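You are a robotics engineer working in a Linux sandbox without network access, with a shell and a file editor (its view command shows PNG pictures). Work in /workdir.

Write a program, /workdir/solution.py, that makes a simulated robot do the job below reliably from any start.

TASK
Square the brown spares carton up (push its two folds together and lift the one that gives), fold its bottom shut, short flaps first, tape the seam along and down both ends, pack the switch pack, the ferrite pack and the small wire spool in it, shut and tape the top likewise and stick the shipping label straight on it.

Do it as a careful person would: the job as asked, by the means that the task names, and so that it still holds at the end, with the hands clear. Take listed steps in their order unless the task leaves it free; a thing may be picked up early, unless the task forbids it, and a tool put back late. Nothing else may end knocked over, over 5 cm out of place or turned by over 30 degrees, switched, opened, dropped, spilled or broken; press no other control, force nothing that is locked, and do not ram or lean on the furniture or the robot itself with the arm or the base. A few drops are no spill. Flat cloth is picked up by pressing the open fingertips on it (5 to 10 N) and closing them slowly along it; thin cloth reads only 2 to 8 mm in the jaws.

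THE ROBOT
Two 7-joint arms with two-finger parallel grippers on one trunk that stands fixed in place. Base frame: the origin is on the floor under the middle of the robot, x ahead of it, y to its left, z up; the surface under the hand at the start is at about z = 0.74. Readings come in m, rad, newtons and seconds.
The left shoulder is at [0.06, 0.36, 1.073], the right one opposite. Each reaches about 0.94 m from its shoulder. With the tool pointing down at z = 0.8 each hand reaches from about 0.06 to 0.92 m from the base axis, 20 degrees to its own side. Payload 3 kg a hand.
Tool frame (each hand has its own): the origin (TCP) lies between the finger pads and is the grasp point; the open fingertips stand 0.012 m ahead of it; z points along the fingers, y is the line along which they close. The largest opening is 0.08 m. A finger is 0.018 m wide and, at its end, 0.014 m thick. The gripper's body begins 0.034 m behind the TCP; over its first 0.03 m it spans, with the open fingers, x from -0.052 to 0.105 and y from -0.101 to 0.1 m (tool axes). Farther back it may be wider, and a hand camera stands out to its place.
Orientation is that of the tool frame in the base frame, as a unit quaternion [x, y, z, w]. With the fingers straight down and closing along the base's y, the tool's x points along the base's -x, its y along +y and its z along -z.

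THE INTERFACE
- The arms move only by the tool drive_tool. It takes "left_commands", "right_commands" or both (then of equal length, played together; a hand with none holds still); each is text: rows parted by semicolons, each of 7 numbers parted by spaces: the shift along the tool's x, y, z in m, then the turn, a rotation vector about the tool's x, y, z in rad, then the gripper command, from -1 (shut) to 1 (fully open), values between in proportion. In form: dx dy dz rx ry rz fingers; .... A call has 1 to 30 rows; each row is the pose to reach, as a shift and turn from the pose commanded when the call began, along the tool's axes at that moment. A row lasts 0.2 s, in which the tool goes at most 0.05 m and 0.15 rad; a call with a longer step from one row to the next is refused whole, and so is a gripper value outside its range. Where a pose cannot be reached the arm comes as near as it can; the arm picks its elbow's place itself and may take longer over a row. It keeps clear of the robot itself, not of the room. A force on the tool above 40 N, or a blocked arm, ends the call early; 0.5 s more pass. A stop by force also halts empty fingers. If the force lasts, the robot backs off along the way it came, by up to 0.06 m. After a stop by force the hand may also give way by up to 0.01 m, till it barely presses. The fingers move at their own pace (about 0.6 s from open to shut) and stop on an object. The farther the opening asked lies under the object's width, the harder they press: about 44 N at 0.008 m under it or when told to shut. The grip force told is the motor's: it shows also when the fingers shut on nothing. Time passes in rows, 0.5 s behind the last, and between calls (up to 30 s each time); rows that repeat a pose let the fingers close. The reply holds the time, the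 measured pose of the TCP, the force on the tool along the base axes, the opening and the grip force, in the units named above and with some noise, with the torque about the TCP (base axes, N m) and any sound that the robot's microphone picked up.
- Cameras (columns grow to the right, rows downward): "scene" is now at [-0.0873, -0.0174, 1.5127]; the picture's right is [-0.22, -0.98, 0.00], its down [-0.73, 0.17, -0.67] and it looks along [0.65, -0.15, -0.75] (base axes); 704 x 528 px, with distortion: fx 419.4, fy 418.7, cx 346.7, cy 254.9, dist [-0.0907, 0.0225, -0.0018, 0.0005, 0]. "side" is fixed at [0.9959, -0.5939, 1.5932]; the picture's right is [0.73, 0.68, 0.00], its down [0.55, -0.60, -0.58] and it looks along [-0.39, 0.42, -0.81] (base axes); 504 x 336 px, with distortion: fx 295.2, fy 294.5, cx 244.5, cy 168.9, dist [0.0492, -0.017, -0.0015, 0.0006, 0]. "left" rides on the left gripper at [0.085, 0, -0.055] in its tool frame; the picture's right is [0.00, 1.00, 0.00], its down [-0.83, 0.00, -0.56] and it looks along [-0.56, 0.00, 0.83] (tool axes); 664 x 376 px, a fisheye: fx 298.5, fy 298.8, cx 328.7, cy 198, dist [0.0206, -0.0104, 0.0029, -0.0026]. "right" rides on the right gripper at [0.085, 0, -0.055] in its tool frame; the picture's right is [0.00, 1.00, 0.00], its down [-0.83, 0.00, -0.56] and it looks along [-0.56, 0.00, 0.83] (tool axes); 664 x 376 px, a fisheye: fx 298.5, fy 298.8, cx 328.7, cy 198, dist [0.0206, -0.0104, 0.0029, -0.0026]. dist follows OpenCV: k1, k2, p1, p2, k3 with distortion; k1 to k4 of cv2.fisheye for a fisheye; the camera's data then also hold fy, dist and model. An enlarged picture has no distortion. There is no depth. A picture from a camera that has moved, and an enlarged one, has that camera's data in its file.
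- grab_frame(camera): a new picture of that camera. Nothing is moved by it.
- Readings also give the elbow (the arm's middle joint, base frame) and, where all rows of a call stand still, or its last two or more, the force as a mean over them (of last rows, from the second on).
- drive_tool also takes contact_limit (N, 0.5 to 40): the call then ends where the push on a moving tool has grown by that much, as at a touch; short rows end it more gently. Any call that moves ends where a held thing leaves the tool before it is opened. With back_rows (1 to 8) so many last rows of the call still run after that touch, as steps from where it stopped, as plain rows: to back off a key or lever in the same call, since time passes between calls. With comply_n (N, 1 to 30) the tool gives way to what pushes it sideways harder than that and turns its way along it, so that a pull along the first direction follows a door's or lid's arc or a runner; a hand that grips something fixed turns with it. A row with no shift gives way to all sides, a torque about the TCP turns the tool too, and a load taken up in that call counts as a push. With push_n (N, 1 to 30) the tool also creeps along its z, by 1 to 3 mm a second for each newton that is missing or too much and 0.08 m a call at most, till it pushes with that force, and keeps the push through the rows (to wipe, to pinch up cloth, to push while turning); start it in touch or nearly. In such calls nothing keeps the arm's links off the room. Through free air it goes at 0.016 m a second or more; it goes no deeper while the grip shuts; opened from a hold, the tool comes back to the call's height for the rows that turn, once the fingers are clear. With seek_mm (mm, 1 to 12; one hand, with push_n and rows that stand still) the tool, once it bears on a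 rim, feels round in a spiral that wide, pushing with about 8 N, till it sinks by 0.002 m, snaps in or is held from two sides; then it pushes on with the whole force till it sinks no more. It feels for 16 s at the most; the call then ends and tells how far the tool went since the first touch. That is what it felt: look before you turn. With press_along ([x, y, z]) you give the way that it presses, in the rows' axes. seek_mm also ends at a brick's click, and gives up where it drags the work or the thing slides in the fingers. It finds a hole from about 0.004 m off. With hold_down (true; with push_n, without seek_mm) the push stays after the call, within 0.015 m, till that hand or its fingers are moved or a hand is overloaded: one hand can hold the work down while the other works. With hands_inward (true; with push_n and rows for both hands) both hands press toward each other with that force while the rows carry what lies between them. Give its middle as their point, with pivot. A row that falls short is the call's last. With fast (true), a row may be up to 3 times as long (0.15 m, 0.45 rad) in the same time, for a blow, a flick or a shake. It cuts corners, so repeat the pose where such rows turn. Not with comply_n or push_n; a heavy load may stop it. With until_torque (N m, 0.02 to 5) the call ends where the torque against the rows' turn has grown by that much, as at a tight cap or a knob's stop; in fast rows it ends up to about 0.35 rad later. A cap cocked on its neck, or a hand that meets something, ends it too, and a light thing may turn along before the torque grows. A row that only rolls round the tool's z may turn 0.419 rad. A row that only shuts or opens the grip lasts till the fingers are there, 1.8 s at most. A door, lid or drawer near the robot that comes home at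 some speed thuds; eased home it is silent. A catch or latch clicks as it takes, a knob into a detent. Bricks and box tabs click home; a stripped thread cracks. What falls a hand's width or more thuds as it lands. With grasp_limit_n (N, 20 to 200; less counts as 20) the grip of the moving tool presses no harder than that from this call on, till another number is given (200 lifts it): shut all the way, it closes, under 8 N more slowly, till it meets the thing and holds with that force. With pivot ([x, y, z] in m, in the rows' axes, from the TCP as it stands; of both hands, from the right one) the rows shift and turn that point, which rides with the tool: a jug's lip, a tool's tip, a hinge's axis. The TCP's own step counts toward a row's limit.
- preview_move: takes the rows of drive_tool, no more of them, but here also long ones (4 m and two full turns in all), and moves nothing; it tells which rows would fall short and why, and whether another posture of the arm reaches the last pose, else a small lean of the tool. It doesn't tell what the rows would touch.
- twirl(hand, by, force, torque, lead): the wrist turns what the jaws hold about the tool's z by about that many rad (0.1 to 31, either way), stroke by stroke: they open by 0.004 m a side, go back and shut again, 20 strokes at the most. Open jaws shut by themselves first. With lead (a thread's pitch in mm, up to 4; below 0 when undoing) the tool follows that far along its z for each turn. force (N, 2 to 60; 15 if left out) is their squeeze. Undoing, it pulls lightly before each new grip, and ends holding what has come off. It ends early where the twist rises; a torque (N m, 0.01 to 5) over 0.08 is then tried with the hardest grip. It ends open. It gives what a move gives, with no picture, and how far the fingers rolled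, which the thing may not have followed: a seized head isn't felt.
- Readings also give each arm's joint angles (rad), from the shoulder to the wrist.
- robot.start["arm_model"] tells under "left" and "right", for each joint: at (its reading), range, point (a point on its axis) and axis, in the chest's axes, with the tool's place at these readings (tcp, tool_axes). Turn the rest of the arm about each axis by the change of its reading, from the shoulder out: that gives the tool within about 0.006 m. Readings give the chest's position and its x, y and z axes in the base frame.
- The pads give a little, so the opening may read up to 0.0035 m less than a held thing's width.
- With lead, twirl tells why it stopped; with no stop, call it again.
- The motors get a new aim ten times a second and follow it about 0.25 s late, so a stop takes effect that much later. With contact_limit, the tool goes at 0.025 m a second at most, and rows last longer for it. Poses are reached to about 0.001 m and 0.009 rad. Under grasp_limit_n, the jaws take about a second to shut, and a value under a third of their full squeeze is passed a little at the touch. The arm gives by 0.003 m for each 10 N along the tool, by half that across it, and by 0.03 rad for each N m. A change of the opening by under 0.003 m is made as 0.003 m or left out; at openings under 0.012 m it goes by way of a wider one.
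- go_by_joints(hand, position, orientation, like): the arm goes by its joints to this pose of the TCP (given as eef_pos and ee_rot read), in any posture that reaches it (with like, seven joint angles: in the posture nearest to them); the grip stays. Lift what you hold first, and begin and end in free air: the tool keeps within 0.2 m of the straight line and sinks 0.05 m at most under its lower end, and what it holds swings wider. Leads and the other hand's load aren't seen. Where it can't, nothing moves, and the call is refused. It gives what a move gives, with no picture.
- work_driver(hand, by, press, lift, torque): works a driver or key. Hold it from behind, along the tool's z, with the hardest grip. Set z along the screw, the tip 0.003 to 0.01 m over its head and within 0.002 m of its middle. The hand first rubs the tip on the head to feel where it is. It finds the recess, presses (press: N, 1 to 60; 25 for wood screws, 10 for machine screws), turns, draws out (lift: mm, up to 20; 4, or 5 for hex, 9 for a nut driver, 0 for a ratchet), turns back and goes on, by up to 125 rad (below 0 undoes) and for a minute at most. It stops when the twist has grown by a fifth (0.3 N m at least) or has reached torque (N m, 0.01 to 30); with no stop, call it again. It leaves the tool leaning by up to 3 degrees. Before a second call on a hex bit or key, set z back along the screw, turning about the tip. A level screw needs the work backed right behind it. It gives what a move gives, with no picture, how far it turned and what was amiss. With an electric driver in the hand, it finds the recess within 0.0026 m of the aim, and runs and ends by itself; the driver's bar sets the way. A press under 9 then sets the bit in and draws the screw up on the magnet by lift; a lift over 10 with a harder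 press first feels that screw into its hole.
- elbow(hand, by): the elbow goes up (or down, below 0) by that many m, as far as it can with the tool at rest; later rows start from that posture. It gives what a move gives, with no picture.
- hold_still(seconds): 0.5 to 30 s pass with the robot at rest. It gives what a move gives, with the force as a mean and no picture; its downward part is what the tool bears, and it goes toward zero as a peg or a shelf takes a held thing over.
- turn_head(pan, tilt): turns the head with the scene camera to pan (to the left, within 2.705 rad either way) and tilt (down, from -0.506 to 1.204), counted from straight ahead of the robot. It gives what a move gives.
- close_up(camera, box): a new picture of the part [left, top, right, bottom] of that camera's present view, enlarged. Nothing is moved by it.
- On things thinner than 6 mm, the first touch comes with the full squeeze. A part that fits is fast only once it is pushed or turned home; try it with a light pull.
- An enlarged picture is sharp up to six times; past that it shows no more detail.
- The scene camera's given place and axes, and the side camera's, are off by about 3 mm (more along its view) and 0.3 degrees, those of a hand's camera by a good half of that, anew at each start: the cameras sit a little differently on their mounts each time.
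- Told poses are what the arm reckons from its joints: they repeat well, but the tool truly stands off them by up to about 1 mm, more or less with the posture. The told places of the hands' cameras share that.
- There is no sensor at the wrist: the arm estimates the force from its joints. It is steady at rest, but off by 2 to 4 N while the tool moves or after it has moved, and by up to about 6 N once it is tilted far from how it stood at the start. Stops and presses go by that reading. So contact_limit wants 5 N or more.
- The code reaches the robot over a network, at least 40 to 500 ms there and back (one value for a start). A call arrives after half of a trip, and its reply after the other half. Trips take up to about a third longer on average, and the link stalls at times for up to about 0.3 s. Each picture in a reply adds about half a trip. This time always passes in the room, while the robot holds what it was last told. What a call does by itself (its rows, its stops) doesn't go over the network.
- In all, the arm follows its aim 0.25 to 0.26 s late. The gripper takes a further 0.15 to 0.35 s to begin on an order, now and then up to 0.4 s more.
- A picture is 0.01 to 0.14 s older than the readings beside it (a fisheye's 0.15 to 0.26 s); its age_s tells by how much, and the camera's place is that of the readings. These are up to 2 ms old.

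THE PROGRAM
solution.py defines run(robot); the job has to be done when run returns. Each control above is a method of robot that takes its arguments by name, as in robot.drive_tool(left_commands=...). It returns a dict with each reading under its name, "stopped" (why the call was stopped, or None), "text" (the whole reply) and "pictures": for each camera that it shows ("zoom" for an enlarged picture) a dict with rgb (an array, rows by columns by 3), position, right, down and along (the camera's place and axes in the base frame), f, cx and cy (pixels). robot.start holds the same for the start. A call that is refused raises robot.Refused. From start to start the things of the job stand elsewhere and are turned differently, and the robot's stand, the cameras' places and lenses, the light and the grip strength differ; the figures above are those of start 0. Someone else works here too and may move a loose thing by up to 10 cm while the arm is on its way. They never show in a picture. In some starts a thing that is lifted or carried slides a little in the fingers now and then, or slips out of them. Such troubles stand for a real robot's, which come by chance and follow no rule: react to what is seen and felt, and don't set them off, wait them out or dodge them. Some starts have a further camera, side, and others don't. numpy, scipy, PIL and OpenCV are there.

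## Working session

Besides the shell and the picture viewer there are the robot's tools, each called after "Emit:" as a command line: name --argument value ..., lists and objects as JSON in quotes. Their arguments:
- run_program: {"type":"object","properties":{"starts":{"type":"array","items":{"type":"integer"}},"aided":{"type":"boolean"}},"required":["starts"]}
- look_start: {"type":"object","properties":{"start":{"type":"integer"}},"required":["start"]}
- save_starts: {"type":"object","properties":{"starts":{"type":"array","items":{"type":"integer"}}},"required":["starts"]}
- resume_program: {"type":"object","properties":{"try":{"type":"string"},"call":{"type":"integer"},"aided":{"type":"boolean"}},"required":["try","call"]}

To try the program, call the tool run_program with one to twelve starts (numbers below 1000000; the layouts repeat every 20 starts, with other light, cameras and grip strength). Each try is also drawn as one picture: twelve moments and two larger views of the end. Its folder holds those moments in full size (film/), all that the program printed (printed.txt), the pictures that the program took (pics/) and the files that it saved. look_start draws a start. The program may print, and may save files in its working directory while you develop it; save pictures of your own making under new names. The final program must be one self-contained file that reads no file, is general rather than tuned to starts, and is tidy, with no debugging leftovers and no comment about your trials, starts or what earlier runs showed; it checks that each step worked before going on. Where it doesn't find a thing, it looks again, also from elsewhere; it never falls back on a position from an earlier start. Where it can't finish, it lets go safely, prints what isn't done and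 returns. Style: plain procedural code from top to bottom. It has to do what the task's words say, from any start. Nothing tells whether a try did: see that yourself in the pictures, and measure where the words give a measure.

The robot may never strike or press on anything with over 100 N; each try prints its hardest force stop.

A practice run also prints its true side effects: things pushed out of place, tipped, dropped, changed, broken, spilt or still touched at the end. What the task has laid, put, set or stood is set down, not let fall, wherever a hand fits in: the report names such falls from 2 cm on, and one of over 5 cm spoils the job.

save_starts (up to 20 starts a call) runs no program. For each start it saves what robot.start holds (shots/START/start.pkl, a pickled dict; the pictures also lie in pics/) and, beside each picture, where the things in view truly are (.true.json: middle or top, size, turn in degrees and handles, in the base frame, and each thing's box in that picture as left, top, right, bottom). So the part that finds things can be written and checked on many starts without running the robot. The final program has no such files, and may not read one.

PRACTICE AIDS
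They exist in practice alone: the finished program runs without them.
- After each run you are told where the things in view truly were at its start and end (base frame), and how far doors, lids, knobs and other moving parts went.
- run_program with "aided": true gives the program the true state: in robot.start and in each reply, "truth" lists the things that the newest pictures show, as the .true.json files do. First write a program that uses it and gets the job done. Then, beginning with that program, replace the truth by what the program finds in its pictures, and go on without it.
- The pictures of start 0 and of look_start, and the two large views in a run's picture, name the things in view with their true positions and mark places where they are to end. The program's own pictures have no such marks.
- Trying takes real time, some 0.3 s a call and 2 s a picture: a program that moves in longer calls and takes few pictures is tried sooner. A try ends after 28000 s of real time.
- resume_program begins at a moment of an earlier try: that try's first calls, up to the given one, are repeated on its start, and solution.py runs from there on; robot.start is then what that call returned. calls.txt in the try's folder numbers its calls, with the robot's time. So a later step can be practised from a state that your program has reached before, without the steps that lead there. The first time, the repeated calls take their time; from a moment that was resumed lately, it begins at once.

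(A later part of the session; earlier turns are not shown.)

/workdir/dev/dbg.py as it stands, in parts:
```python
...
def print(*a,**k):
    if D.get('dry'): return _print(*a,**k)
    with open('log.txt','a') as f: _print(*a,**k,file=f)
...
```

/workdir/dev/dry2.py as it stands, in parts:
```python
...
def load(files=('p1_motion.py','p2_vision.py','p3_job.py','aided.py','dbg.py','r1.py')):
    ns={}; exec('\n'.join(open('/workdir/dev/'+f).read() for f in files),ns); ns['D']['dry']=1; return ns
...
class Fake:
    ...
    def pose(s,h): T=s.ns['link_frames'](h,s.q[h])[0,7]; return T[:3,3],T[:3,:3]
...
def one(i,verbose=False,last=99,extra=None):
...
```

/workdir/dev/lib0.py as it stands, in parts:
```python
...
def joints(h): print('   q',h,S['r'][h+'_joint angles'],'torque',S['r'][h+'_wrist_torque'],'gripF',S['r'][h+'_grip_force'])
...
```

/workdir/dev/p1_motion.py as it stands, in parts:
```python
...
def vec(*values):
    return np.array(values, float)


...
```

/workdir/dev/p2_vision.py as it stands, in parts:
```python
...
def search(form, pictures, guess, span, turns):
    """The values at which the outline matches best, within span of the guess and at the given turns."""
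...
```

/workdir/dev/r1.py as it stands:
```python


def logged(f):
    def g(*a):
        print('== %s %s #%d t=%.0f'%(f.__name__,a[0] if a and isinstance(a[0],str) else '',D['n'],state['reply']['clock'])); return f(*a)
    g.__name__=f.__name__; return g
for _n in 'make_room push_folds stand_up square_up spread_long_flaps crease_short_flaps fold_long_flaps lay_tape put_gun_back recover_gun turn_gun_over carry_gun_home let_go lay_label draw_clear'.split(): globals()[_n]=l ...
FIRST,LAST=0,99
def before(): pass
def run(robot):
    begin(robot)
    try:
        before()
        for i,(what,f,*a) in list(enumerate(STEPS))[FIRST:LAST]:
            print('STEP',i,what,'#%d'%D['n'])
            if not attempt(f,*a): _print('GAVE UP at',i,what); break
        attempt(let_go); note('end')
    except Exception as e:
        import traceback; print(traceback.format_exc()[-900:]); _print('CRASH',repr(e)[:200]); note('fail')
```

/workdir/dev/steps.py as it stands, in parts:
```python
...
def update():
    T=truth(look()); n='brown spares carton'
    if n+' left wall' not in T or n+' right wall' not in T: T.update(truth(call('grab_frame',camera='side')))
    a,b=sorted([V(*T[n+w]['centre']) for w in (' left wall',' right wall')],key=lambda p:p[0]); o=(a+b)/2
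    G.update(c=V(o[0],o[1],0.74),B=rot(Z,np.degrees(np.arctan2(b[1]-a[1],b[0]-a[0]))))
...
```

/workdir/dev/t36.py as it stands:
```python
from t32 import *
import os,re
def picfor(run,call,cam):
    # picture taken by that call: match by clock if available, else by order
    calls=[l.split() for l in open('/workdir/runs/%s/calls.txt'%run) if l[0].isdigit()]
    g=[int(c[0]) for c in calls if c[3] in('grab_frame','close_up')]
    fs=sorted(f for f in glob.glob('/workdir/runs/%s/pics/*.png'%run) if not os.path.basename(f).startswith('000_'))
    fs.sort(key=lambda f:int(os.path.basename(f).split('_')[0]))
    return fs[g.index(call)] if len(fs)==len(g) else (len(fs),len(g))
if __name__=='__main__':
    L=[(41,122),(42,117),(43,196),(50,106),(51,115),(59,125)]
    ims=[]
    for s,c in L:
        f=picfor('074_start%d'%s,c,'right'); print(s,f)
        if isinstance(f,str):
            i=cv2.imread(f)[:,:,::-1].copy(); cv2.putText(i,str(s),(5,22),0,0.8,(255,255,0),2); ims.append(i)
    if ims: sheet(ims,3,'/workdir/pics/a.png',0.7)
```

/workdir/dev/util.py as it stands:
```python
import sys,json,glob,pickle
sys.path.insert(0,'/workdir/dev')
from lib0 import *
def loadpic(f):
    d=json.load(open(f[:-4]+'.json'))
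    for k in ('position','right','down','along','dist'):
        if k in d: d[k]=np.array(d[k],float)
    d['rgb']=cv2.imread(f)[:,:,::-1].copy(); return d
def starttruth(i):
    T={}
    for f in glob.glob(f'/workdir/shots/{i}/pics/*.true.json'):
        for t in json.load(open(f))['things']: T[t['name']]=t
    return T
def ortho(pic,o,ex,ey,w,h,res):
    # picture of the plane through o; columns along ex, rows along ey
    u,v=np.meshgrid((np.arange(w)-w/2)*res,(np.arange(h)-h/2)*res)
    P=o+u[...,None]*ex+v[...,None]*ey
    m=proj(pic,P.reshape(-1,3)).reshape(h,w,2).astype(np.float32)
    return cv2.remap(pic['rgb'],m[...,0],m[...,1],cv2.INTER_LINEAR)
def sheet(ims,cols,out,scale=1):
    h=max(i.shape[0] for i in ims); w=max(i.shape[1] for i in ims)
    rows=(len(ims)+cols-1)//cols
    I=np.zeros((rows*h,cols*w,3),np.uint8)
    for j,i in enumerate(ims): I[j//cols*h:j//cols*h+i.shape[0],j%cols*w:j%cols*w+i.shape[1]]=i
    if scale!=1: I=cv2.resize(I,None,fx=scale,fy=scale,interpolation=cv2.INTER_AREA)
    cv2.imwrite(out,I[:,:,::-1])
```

View /workdir/pics/a.png

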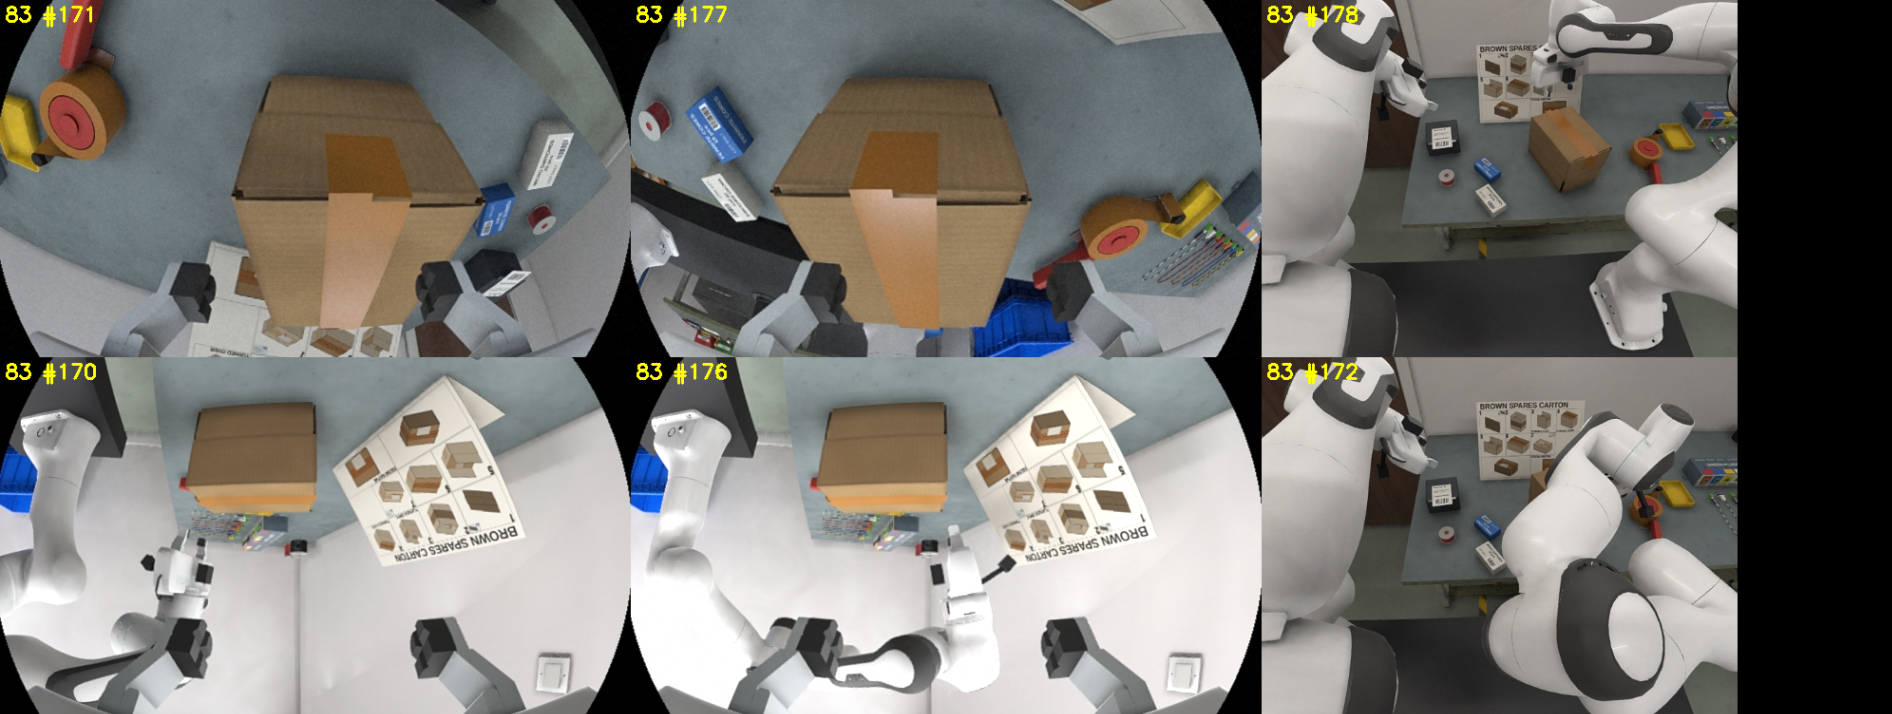

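```bash
cd /workdir/dev; export OMP_NUM_THREADS=1; cat t32.py | head -20; cat vutil.py | head -30; cat > t43.py <<'E'
from t36 import *
import re,json,pickle
from dry2 import load
ns=load(); vec=ns['vec']
def pic(f):
    j=json.load(open(f[:-4]+'.json')); p={k:np.array(v) if isinstance(v,list) else v for k,v in j.items()}; p['rgb']=cv2.imread(f)[:,:,::-1]
    p['log']=np.log(cv2.GaussianBlur(p['rgb'].astype(np.float32),(0,0),0.7)+8); return p
def states(run):
    f=open('/workdir/runs/%s/states2.pkl'%run,'rb'); st={}
    try:
        while 1: n,v=pickle.load(f); st[n]=v
    except EOFError: pass
    return st
path=[(u,0.00175) for u in np.arange(-0.1,0.11,0.02)]+[(0.1117+0.00175,-d) for d in (0.012,0.028,0.047)]
if __name__=='__main__':
  for d in sorted(glob.glob('/workdir/runs/085_*')):
    run=os.path.basename(d); L=open(d+'/log.txt').read().split('\n'); st=states(run)
    for i,l in enumerate(L):
        if re.match(r'  #\d+ tape [-0-9n]',l):
            sees=[int(re.match(r'  see#(\d+)',x).group(1)) for x in L[:i] if x.startswith('  see#')][-2:]; out=[]
            for end,c in zip((-1,1),sees):
                box=pickle.loads(st[c+1] if c+1 in st else st[c])[2]; p=pic(picfor(run,c-1,0)); A=box['axes']
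                def diff(vs):
                    across=np.outer(vs,A[:,1]+A[:,0]/np.tan(np.radians(box['shear'])))
                    P=np.array([box['foot']+A@vec(end*u,0,box['rim']+z)+across for u,z in path])
                    return np.linalg.norm([ns['tint_at'](p,c,P)@vec(-.5,.5,.5,-.5) for c in np.eye(3)],axis=0)
                out.append((diff([-.04,-.012,.012,.04]),diff([-.06,-.04,.04,.06])))
            (a,na),(b,nb)=out; m=np.r_[np.fmax(a[:11],b[10::-1]),a[11:],b[11:]]; n=np.r_[np.fmax(na[:11],nb[10::-1]),na[11:],nb[11:]]
            print(run[-2:],' '.join('%2.0f'%(100*v) for v in m),' | null',' '.join('%.0f'%(100*v) for v in n))
E
python3 t43.py
```

```text
from vutil import *
def J(run): return {l[0]:l for l in map(eval,open('/workdir/runs/%s/joints.txt'%run))}
if __name__=='__main__':
  for run,ns in (('067_start38',range(114,120)),('067_start33',range(103,110)),('067_start20',range(113,120))):
    j=J(run)
    for n in ns:
        T=link_frames('right',np.array(j[n][4])[None])[0,7]; print(run[4:],n,j[n][1][:6],j[n][2],T[:3,3],T[:3,2].round(3))
import sys,json,time,pickle,glob,numpy as np,cv2
from util import loadpic,starttruth,sheet,proj
exec(open('/workdir/dev/p1_motion.py').read()+open('/workdir/dev/p2_vision.py').read())
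np.set_printoptions(precision=4,suppress=True,linewidth=170)
def lp(f):
    p=loadpic(f); p['name']=f[:-4].split('_')[-1]; p['log']=np.log(cv2.GaussianBlur(p['rgb'].astype(np.float32),(0,0),0.7)+8); return p
def draw(p,form,values,crop=True,size=300):
    im=p['rgb'].copy(); _,P,n=outline(form,form['shape'](values),p['position']); m=proj(p,P); k=1
    if crop:
        H,W=im.shape[:2]; lo=np.clip(m.min(0)-15,0,[W-20,H-20]).astype(int); hi=np.clip(m.max(0)+15,lo+20,[W,H]).astype(int); k=size/(hi-lo).max(); im=cv2.resize(im[lo[1]:hi[1],lo[0]:hi[0]],None,fx=k,fy=k,interpolation=cv2.INTER_CUBIC); m=(m-lo+0.5)*k-0.5
    for u,v in m: cv2.circle(im,(int(round(u)),int(round(v))),1,(0,255,0),-1)
    return im
80 37 40 43 45 39 36 32 25 23 21 16 69 70 72 58 58 56  | null 4 1 4 5 69 95 2 2 2 2 7 2 4 2 2 1 3
80 47 43 37 35 27 30 29 30 20 20 38 64 62 60 61 59 58  | null 3 1 2 2 70 57 11 2 4 1 24 1 1 1 2 1 3
81 44 53 51 53 48 49 39 32 26 21 38 61 57 57 66 65  6  | null 3 3 4 6 72 92 5 2 1 1 15 2 3 4 1 5 1
82 40 40 43 52 54 56 52 47 40 39 34 75 67 73 66 64 63  | null 6 4 3 4 59 67 78 14 3 4 3 1 3 4 2 5 1
82 32 32 32 28 39 49 48 45 40 33 26 67 69 65 63 59 62  | null 4 3 2 2 24 90 77 4 3 4 2 7 9 3 1 1 1
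83 45 47 52 49 49 45 40 37 26 24 28 68 64 65 54 59 59  | null 4 1 4 4 71 84 93 58 2 2 3 4 2 3 4 1 1
83 51 52 52 55 52 45 37 37 28 25 31 62 69 66 60 58 64  | null 4 6 3 4 77 89 75 35 6 1 2 2 1 1 1 5 3
83 44 46 51 52 49 45 39 35 26 27 28 63 60 63 55 58 61  | null 1 7 3 5 72 87 80 40 5 6 4 4 3 3 5 2 1
83 46 48 48 47 47 42 40 33 27 24 32 64 64 63 56 51 58  | null 4 5 1 2 76 88 92 56 6 5 3 2 3 2 5 2 3
83 49 51 50 55 50 46 40 32 26 25 28 63 58 64 57 57 61  | null 4 2 1 5 70 89 43 21 7 3 1 2 2 3 5 1 5
83 44 46 50 50 48 46 39 35 24 23 28 67 63 61 55 58 58  | null 7 1 2 2 74 91 84 63 5 1 4 1 4 1 3 5 1
83 45 51 54 58 47 45 40 33 25 25 30 65 58 60 59 58 66  | null 4 2 1 8 73 92 55 15 8 2 3 3 2 1 1 2 1
83 45 48 50 51 46 42 40 35 27 26 26 66 58 66 57 57 59  | null 1 3 4 2 75 95 89 45 6 3 3 1 2 2 1 3 1
87 55 57 59 61 57 54 47 43 34 31 24 72 64 66 71 69 70  | null 5 5 2 2 62 83 2 3 2 2 2 1 1 1 1 2 1
89 47 46 45 48 41 41 33 28 25 20 29 61 59 57 68 65  6  | null 4 2 2 6 79 79 59 4 2 2 11 3 4 2 2 1 5
89 20 17 23 27 34 34 30 35 28 27 25 53 55 56 58 60 56  | null 2 3 2 24 77 94 83 8 5 2 2 3 1 2 1 3 1
90 31 31 37 34 37 33 30 24 21 17 19 74 73 76 60 57 59  | null 4 4 6 4 49 20 5 3 1 5 3 2 1 3 2 1 4
90 30 27 22 19 25 27 29 24 20 15 17 65 67 62 58 57 57  | null 3 1 4 2 28 4 39 2 2 5 2 9 7 7 3 2 1
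93 23 21 22 24 24 30 24 23 27 30 66 70 77 81 65 59  3  | null 5 5 5 63 70 96 64 68 2 1 68 7 10 10 2 4 2
93 19 18 15 15 19 20 23 23 23 29 33 68 66 67 60 58 54  | null 2 4 7 88 76 96 63 24 4 1 2 13 14 8 1 9 5
96 38 48 51 54 51 47 40 35 29 23 26 65 60 57 65 66 65  | null 3 1 1 4 64 65 101 90 4 3 3 1 1 4 4 2 0
96 21 26 30 35 35 36 33 32 27 27 27 62 58 63 63 61 61  | null 2 2 1 56 92 75 78 9 2 1 1 1 4 2 0 1 1
99 55 33 27 27 23 24 17 19 23 22 25 70 65 67 49 54 51  | null 2 4 3 4 76 76 78 12 9 2 1 3 3 2 2 1 4
99 56 35 31 28 21 21 19 18 20 22 25 64 62 61 48 57 54  | null 2 4 5 7 74 78 65 4 5 2 2 3 2 3 1 2 3
99 57 34 25 27 22 21 20 22 23 23 25 66 64 66 48 53 47  | null 2 3 1 2 78 83 74 5 9 2 4 2 2 2 2 3 4
99 46 28 13 13 16 19 23 26 25 23 24 69 67 65 46 45 54  | null 5 2 2 4 75 81 75 6 7 3 5 1 2 9 4 5 4
```

```bash
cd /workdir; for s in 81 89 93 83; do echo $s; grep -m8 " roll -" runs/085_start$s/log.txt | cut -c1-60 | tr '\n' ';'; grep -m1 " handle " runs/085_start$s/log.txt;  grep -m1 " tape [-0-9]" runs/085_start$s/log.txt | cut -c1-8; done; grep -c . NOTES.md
```

```text
81
  #175 roll -0.041 -0.0010 1.3 ;  #176 roll -0.041 -0.0025 3.0 ;  #177 roll -0.041 -0.0040 4.5 ;  #178 roll -0.041 -0.0055 4.6 ;  #179 roll -0.041 -0.0070 5.1 heard: rip;  #180 roll -0.028 -0.0070 4.7 ;  #181 roll -0.028 -0.0085 5.4 ;  #182 roll -0.028 -0.0100 6.8 ;  #170 handle 5.1 -0.0071 grip 25
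  #230 t
89
  #148 roll -0.041 -0.0010 1.2 ;  #149 roll -0.041 -0.0025 1.9 ;  #150 roll -0.041 -0.0040 2.7 ;  #151 roll -0.041 -0.0055 4.5 heard: rip;  #152 roll -0.028 -0.0055 5.1 ;  #153 roll -0.028 -0.0070 4.8 ;  #154 roll -0.028 -0.0085 4.6 ;  #155 roll -0.010 -0.0100 5.3 heard: rip;  #143 handle 3.0 -0.0110 grip 29
  #197 t
93
  #117 roll -0.041 -0.0010 -0.0 ;  #118 roll -0.041 -0.0025 2.0 ;  #119 roll -0.041 -0.0040 3.1 ;  #120 roll -0.041 -0.0055 4.6 ;  #121 roll -0.041 -0.0070 6.1 heard: rip;  #122 roll -0.028 -0.0070 5.3 ;  #123 roll -0.028 -0.0085 6.2 ;  #124 roll -0.028 -0.0100 7.6 ;  #112 handle 5.7 -0.0049 grip 38
  #169 t
83
  #130 roll -0.041 -0.0010 3.8 ;  #131 roll -0.041 -0.0025 4.3 ;  #132 roll -0.041 -0.0040 4.9 heard: rip;  #133 roll -0.028 -0.0040 5.4 heard: rip;  #134 roll -0.010 -0.0040 5.4 heard: rip;  #146 roll -0.010 -0.0010 2.6 ;  #147 roll -0.010 -0.0025 6.2 heard: rip;  #148 roll -0.026 -0.0025 4.4 heard: rip;  #125 handle 4.9 -0.0091 grip 34
  #178 t
69
```

```bash
cd /workdir; cat > dev/t44.py <<'E'
import glob,re,sys
for d in sorted(sum((glob.glob('/workdir/runs/%s_*'%r) for r in sys.argv[1:]),[])):
    for part in open(d+'/log.txt').read().split('== lay_tape')[1:]:
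        part=part.split('== put_gun')[0]; h=re.findall(r'handle (\S+) (\S+) grip (\d+)',part); p=re.search(r'pressed (\S+)',part); al=re.search(r'along (\S+)',part)
        if not p: continue
        e=re.findall(r'tape gun/0 r .*ERR (\S+ \S+)',part); r=re.findall(r'roll (\S+) (\S+) \S+ heard: (.*)',part); c=re.findall(r'cut (\d+) heard',part)
        print(d[-2:],e[-1] if e else '',h[0],h[-1][:2],'P',p.group(1),al and al.group(1),' '.join('%.0f%s'%(-1000*float(a),''.join(w[0] for w in s.split(', '))) for a,b,s in r),c)
E
python3 dev/t44.py 081 085 | tr -d "',"
```

```text
60 1.1 0.8 (4.7 -0.0092 27) (4.4 -0.0076) P 0.0121 0.0039 41r 28r 10r 10r 26r 39r [42]
60 0.2 0.7 (4.4 -0.0094 27) (5.1 -0.0078) P 0.0140 0.0072 41r 28r 10r 10r 26r 39r [42]
63 -1.5 1.3 (6.3 -0.0061 26) (6.4 -0.0051) P 0.0147 0.0107 41r 28r 10r 10r 26r 36r [38]
63 -1.0 1.3 (6.4 -0.0056 26) (7.6 -0.0051) P 0.0157 0.0121 41r 28r 10r 10r 26r 36sr [42]
64 2.8 -0.7 (4.4 -0.0061 24) (4.5 -0.0031) P 0.0104 0.0014 41r 28r 10r 10r 26r 39r [42]
64 3.4 -0.2 (4.6 -0.0053 24) (6.2 -0.0035) P 0.0123 0.0077 41r 28r 10r 10r 26r 36r [42]
65 2.2 -0.2 (4.2 -0.0065 43) (5.1 -0.0037) P 0.0105 0.0067 41r 28r 10r 10r 26r 42r [38]
65 1.7 0.1 (4.2 -0.0067 43) (5.6 -0.0043) P 0.0128 0.0082 41r 28r 10r 10r 36r [42]
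66 2.2 2.0 (5.7 -0.0084 22) (5.4 -0.0077) P 0.0113 0.0065 41r 28r 10r 10r 26r 39r [42]
66 3.1 1.7 (6.1 -0.0094 22) (8.4 -0.0081) P 0.0131 0.0089 41r 28r 10r 10r 26r 36r [38]
73 -0.2 -2.5 (4.7 -0.0114 44) (5.3 -0.0093) P 0.0130 0.0090 41r 28r 10r 10r 26r 36r [38]
73 0.0 -1.9 (4.8 -0.0100 44) (5.4 -0.0087) P 0.0147 0.0104 41r 10r 10r 36rsr [42]
74 1.4 0.6 (4.6 -0.0098 30) (4.9 -0.0078) P 0.0108 0.0064 41r 10r 10r 26r 39r [42]
74 0.9 -0.5 (4.4 -0.0096 31) (5.3 -0.0079) P 0.0137 0.0101 41r 28r 10r 10r 26r 36r [42]
75 2.8 0.0 (13.5 -0.0078 32) (13.5 -0.0078) P 0.0126 0.0058 41r 28r 10r 10r 26r 39r [42]
75 3.3 0.4 (4.2 -0.0062 32) (5.1 -0.0037) P 0.0110 0.0053 41r 28r 10r 10r 26r 39r [42]
77 -0.9 0.4 (5.1 -0.0059 36) (5.7 -0.0045) P 0.0125 0.0075 41r 28r 10r 10r 26r 39r [38]
77 0.2 -1.2 (4.5 -0.0075 36) (5.5 -0.0060) P 0.0156 0.0090 41r 28r 10r 10r 36rsr [42]
78 2.5 1.2 (5.3 -0.0066 23) (5.0 -0.0060) P 0.0099 -0.0031 41r 10r 10r 26r 36r [42]
78 1.0 1.2 (5.8 -0.0072 23) (7.3 -0.0058) P 0.0128 -0.0013 41r 28r 10r 10r 26r 36r [42]
79 2.6 3.0 (5.3 -0.0076 28) (5.5 -0.0061) P 0.0111 0.0047 41r 10r 10r 26r 39r [42]
80 1.5 1.3 (2.6 -0.0144 33) (4.2 -0.0111) P 0.0120 0.0070 41r 10r 10r 26r 39r [38]
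80 0.6 1.3 (3.7 -0.0135 33) (5.1 -0.0106) P 0.0147 0.0098 41r 10r 10r 26r 36r [42]
81 4.9 3.5 (5.1 -0.0071 25) (3.7 -0.0066) P 0.0082 0.0014 41r 10r 10r 26r 39r [42]
82 1.5 1.9 (4.4 -0.0094 41) (4.5 -0.0086) P 0.0109 0.0083 41r 28r 10r 10r 26r 39r [42]
82 1.1 1.0 (3.8 -0.0115 41) (4.5 -0.0098) P 0.0130 0.0104 41r 28r 10r 10r 26r 39r [42]
83 0.7 2.4 (4.9 -0.0091 34) (4.8 -0.0083) P 0.0121 0.0048 41r 28r 10r 10r 26r 42r [42]
83 1.7 1.7 (5.2 -0.0099 34) (5.2 -0.0084) P 0.0119 0.0041 41r 28r 10r 10r 26r 39r [46 42]
83 1.4 2.4 (5.1 -0.0095 34) (5.4 -0.0076) P 0.0114 0.0038 41r 28r 10r 10r 26r 39r [42]
83 0.9 2.5 (5.3 -0.0090 34) (4.0 -0.0095) P 0.0118 0.0041 41r 28r 10r 10r 26r 42r [38]
83 1.4 2.4 (5.2 -0.0089 34) (5.1 -0.0079) P 0.0122 0.0049 41r 28r 10r 10r 26r 39r [42]
87 2.1 2.1 (3.5 -0.0120 26) (-0.8 -0.0132) P 0.0115 0.0002 41r 28r 10r 10r 26r 36r [42]
88 1.1 0.0 (13.5 -0.0078 20) (13.5 -0.0078) P 0.0124 0.0023 41r 10r []
89 2.9 1.7 (3.0 -0.0110 29) (2.2 -0.0094) P 0.0101 0.0044 41r 10r 10r 26r 39r [42]
89 2.1 0.6 (3.1 -0.0127 30) (4.4 -0.0096) P 0.0114 0.0087 41r 28r 10r 10r 26r 39r [42]
90 -0.5 2.6 (4.6 -0.0136 34) (4.4 -0.0111) P 0.0144 0.0067 41r 28r 10r 10r 26r 36r [42]
90 -1.7 3.1 (4.4 -0.0130 34) (5.3 -0.0106) P 0.0163 0.0088 41r 28r 10r 10r 26r 36r [38]
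93 5.5 0.3 (5.7 -0.0049 38) (6.6 -0.0031) P 0.0095 0.0073 41r 10r 10r 26r 42r [38]
93 5.0 0.1 (5.7 -0.0044 39) (6.4 -0.0033) P 0.0108 0.0079 41r 10r 10r 26r 39r [42]
96 -0.0 -0.2 (13.5 -0.0078 21) (13.5 -0.0078) P 0.0139 0.0017 41r 28r 10r 10r 36r [42]
96 -0.3 -0.7 (13.5 -0.0078 21) (13.5 -0.0078) P 0.0167 0.0029 41r 28r 10r 10r 26r 36sr [42]
99 1.4 0.8 (5.8 -0.0087 29) (6.1 -0.0075) P 0.0111 0.0046 41r 28r 10r 10r 26r 39r [42]
99 1.2 0.7 (5.7 -0.0083 29) (6.1 -0.0077) P 0.0119 0.0054 41r 28r 10r 10r 26r 39r [42]
99 1.9 0.5 (6.0 -0.0081 29) (7.7 -0.0073) P 0.0131 0.0059 41r 28r 10r 10r 26r 39r [42]
```

```bash
cd /workdir/dev; export OMP_NUM_THREADS=1; cat > t45.py <<'E'
import pickle,numpy as np
from dry2 import load,Fake
from util import starttruth
ns=load(); f=Fake(ns,0); ns['begin'](f); g=ns; vec=g['vec']; box=g['box']
g['state']['gun grasp']=g['gun_grasp'](-0.008,13.5)
def wrist(pose): return pose[0]-0.207*pose[1][:,2]
for i in range(20):
    T=starttruth(i); x,y,_=T['brown spares carton']['centre']; near=np.clip(0.54,x-0.038,x+0.035); turn=np.interp(near,[0.485,0.53,0.57,0.6],[24,21,12,3]); b=T.get('carton leaflet')
    s='%2d x0 %.3f st (%.3f %.3f) %2.0f board %s '%(i,x,near-0.012,max(y-0.07,-0.27),turn,b and '%.3f %+.2f %3.0f'%(b['centre'][0]-x,b['centre'][1]-y,b['yaw']+90))
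    for dt in (0,4,8,12):
        box.update(foot=vec(near-0.012,max(y-0.07,-0.27),0.74),axes=g['rot'](g['Z'],turn+dt),rim=0.167)
        p=g['gun_at'](-g['END']-0.009,-0.02,52); w=wrist(p)-vec(0.06,-0.36,1.073); w2=wrist(g['gun_at'](g['END']+0.012,0,-3))
        s+=' | %.3f far %.2f'%(np.linalg.norm(w),w2[0]-x)
    print(s)
print([ (k,v.get('size')) for k,v in starttruth(8).items() if 'lea' in k or 'label' in k])
E
python3 t45.py
```

```text
 0 x0 0.625 st (0.575 -0.270)  7 board None  | 0.288 far 0.16 | 0.311 far 0.17 | 0.335 far 0.18 | 0.359 far 0.19
 1 x0 0.511 st (0.528 -0.270) 19 board 0.372 -0.03  -8  | 0.319 far 0.25 | 0.343 far 0.26 | 0.367 far 0.27 | 0.391 far 0.27
 2 x0 0.657 st (0.607 -0.172)  3 board None  | 0.271 far 0.14 | 0.288 far 0.16 | 0.307 far 0.17 | 0.328 far 0.18
 3 x0 0.474 st (0.497 -0.270) 22 board None  | 0.316 far 0.27 | 0.341 far 0.27 | 0.364 far 0.28 | 0.388 far 0.28
 4 x0 0.624 st (0.574 -0.205)  7 board None  | 0.264 far 0.16 | 0.285 far 0.17 | 0.307 far 0.18 | 0.330 far 0.19
 5 x0 0.666 st (0.616 -0.270)  3 board None  | 0.304 far 0.14 | 0.325 far 0.16 | 0.348 far 0.17 | 0.371 far 0.18
 6 x0 0.616 st (0.566 -0.270) 10 board None  | 0.296 far 0.16 | 0.319 far 0.17 | 0.343 far 0.18 | 0.368 far 0.19
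 7 x0 0.522 st (0.528 -0.114) 19 board None  | 0.260 far 0.24 | 0.282 far 0.25 | 0.304 far 0.26 | 0.328 far 0.26
 8 x0 0.452 st (0.475 -0.132) 24 board 0.386 +0.04   1  | 0.240 far 0.27 | 0.264 far 0.28 | 0.288 far 0.28 | 0.312 far 0.29
 9 x0 0.581 st (0.531 -0.251) 18 board None  | 0.307 far 0.18 | 0.331 far 0.19 | 0.355 far 0.20 | 0.379 far 0.21
10 x0 0.666 st (0.616 -0.222)  3 board None  | 0.288 far 0.14 | 0.308 far 0.16 | 0.329 far 0.17 | 0.351 far 0.18
11 x0 0.528 st (0.528 -0.236) 19 board None  | 0.300 far 0.24 | 0.324 far 0.24 | 0.349 far 0.25 | 0.373 far 0.26
12 x0 0.669 st (0.619 -0.225)  3 board None  | 0.292 far 0.14 | 0.312 far 0.16 | 0.333 far 0.17 | 0.355 far 0.18
13 x0 0.628 st (0.578 -0.106)  6 board None  | 0.254 far 0.15 | 0.269 far 0.16 | 0.286 far 0.17 | 0.305 far 0.18
14 x0 0.608 st (0.558 -0.178) 12 board None  | 0.266 far 0.17 | 0.288 far 0.18 | 0.311 far 0.19 | 0.334 far 0.20
15 x0 0.619 st (0.569 -0.152)  9 board None  | 0.256 far 0.16 | 0.275 far 0.17 | 0.296 far 0.18 | 0.318 far 0.19
16 x0 0.479 st (0.502 -0.132) 22 board 0.401 -0.08   4  | 0.256 far 0.27 | 0.279 far 0.27 | 0.303 far 0.28 | 0.327 far 0.28
17 x0 0.622 st (0.572 -0.238)  8 board None  | 0.276 far 0.16 | 0.299 far 0.17 | 0.322 far 0.18 | 0.346 far 0.19
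18 x0 0.586 st (0.536 -0.270) 17 board None  | 0.315 far 0.18 | 0.339 far 0.19 | 0.363 far 0.20 | 0.387 far 0.20
19 x0 0.476 st (0.499 -0.270) 22 board None  | 0.317 far 0.27 | 0.341 far 0.27 | 0.365 far 0.28 | 0.389 far 0.28
[('shipping label', [0.07, 0.1, 0.0]), ('label feeder', [0.12, 0.118, 0.075]), ('carton leaflet', [0.42, 0.193, 0.265])]
```

```bash
cd /workdir/dev; export OMP_NUM_THREADS=1; python3 - <<'E'
import numpy as np
for l in open('/workdir/runs/085_start86/joints.txt'):
    n,name,t,a,b=eval(l)
    if 56<=n<=85 and name!='grab_frame': print(n,name[:5],np.round(a,2))
E
cat > t46.py <<'E'
import dry2,sys,numpy as np
old=dry2.Fake.drive_tool
def drive_tool(s,**k):
    n=len(s.log); r=old(s,**k)
    if s.log[-1][0].startswith(tuple(sys.argv[2].split(','))) and s.t<float(sys.argv[3]): print(s.log[-1][0],s.q['left'][0].round(2),s.q['right'][0].round(2),'gap %.3f'%min(l[5] for l in s.log[n:]))
    return r
dry2.Fake.drive_tool=drive_tool
dry2.one(int(sys.argv[1]),last=3)
E
python3 t46.py 6 fold,crease,see_st 300 | tail -22
```

```text
57 drive [ 2.25  0.77 -2.12  2.18  0.64  1.46 -1.54]
58 go_by [ 2.25  0.77 -2.12  2.18  0.64  1.46 -1.54]
59 drive [ 1.57  0.88 -1.16  1.39  1.15  1.19 -1.13]
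60 drive [ 1.56  0.95 -1.08  1.46  1.24  1.08 -1.21]
61 drive [ 1.62  0.98 -1.11  1.64  1.13  1.09 -1.26]
62 drive [ 1.66  0.82 -1.27  1.51  1.02  1.28 -1.14]
63 drive [ 1.67  0.83 -1.33  1.4   0.8   1.51 -1.04]
67 drive [ 2.28  0.74 -2.14  2.18  0.61  1.44 -1.52]
68 go_by [ 2.28  0.74 -2.14  2.18  0.61  1.44 -1.52]
69 drive [ 2.15  1.24 -1.48  1.68  1.35  0.85 -0.18]
70 drive [ 2.02  0.97 -1.1   1.73  1.03  0.49 -0.09]
71 drive [ 1.76  1.05 -0.96  1.57  1.11  0.46 -0.23]
72 drive [ 1.87  0.98 -1.03  1.64  1.03  0.48 -0.15]
73 drive [ 1.92  0.93 -1.14  1.63  0.97  0.58 -0.12]
74 drive [ 1.58  0.66 -1.09  1.42  0.58  1.41 -0.93]
78 drive [ 2.48  0.58 -2.24  2.2   0.45  1.35 -1.38]
79 go_by [ 2.48  0.58 -2.24  2.2   0.45  1.35 -1.38]
80 drive [ 2.66 -0.38 -1.86  2.23  0.67  0.25 -1.38]
81 drive [ 2.66 -0.38 -1.86  2.23  0.66  0.25 -1.38]
82 drive [ 2.66 -0.38 -1.86  2.23  0.66  0.25 -1.38]
84 drive [ 2.86 -0.74 -2.09  2.19 -0.16  0.02 -0.82]
85 drive [ 2.86 -1.62 -1.59  1.76 -1.66  0.78  0.05]
crease_sh [ 1.83  1.16 -1.1   1.56  1.26  0.54 -0.24] [-0.39  0.37  0.57  2.05 -0.13  0.88 -2.28] gap 0.048
crease_sh [ 1.95  1.11 -1.17  1.63  1.2   0.58 -0.18] [-0.36  0.41  0.57  1.87 -0.14  1.03 -2.27] gap 0.048
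crease_sh [ 1.98  1.05 -1.26  1.62  1.12  0.67 -0.14] [-0.38  0.33  0.59  1.8  -0.09  1.16 -2.29] gap 0.066
see_stand/b [ 1.64  0.74 -1.2   1.41  0.68  1.45 -0.95] [-0.57 -0.09  0.5   2.1   0.05  1.13 -1.83] gap 0.076
fold_long/b [ 2.48  0.58 -2.24  2.2   0.46  1.35 -1.36] [-0.57 -0.43  0.39  2.28  0.17  1.27 -2.  ] gap 0.098
fold_long/b [ 2.69 -0.29 -1.86  2.26  0.88  0.24 -1.49] [-1.43  1.09  1.65  2.31 -1.42  1.03 -0.79] gap 0.204
fold_long [ 2.69 -0.29 -1.86  2.26  0.88  0.24 -1.49] [-1.38  1.12  1.5   2.32 -1.56  0.96 -0.73] gap 0.205
fold_long [ 2.69 -0.29 -1.86  2.26  0.88  0.24 -1.49] [-1.35  1.13  1.45  2.32 -1.61  0.93 -0.7 ] gap 0.204
fold_long [ 3.   -0.61 -2.1   2.19  0.78 -0.01 -1.54] [-1.35  1.13  1.45  2.32 -1.61  0.93 -0.7 ] gap 0.170
fold_long [ 3.5  -0.72 -2.48  1.82  0.6   0.07 -1.25] [-1.35  1.13  1.45  2.32 -1.61  0.93 -0.7 ] gap 0.047
fold_long [ 3.5  -0.72 -2.48  1.82  0.6   0.07 -1.25] [-1.35  1.13  1.45  2.32 -1.61  0.93 -0.7 ] gap 0.057
fold_long [ 3.5  -0.72 -2.48  1.82  0.6   0.07 -1.25] [-1.44  1.08  1.67  2.31 -1.4   1.04 -0.8 ] gap 0.056
fold_long [ 3.5  -0.72 -2.48  1.82  0.6   0.07 -1.25] [-1.43  1.44  1.55  1.86 -0.85  1.37 -1.39] gap 0.088
fold_long [ 3.5  -0.72 -2.48  1.82  0.6   0.07 -1.25] [-1.33  1.43  1.52  2.06 -0.92  1.17 -1.17] gap 0.098
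fold_long [ 3.5  -0.72 -2.48  1.82  0.6   0.07 -1.25] [-1.33  1.43  1.52  2.06 -0.92  1.17 -1.17] gap 0.099
fold_long [ 4.03 -0.59 -3.02  1.78  0.58 -0.   -0.67] [-1.33  1.43  1.52  2.06 -0.92  1.17 -1.17] gap 0.089
fold_long [ 4.   -0.73 -2.97  1.7   0.58 -0.07 -0.7 ] [-1.33  1.43  1.52  2.06 -0.92  1.17 -1.17] gap 0.056
fold_long [ 4.   -0.73 -2.97  1.7   0.58 -0.07 -0.7 ] [-1.33  1.43  1.52  2.06 -0.92  1.17 -1.17] gap 0.056
fold_long [ 4.   -0.73 -2.97  1.7   0.58 -0.07 -0.7 ] [-1.38  1.37  1.69  1.95 -0.77  1.37 -1.21] gap 0.059
see_stand/b [ 4.   -0.73 -2.97  1.7   0.58 -0.07 -0.7 ] [-1.48  1.01  1.86  2.02 -0.95  1.56 -1.12] gap 0.131
6 [0.616, -0.208] t=358  jumps 10 
     fold_long:l1=-1.168 lay_tape:l1=-1.162 shut:l1=-0.536 tape_is_w:l1=-0.538
```

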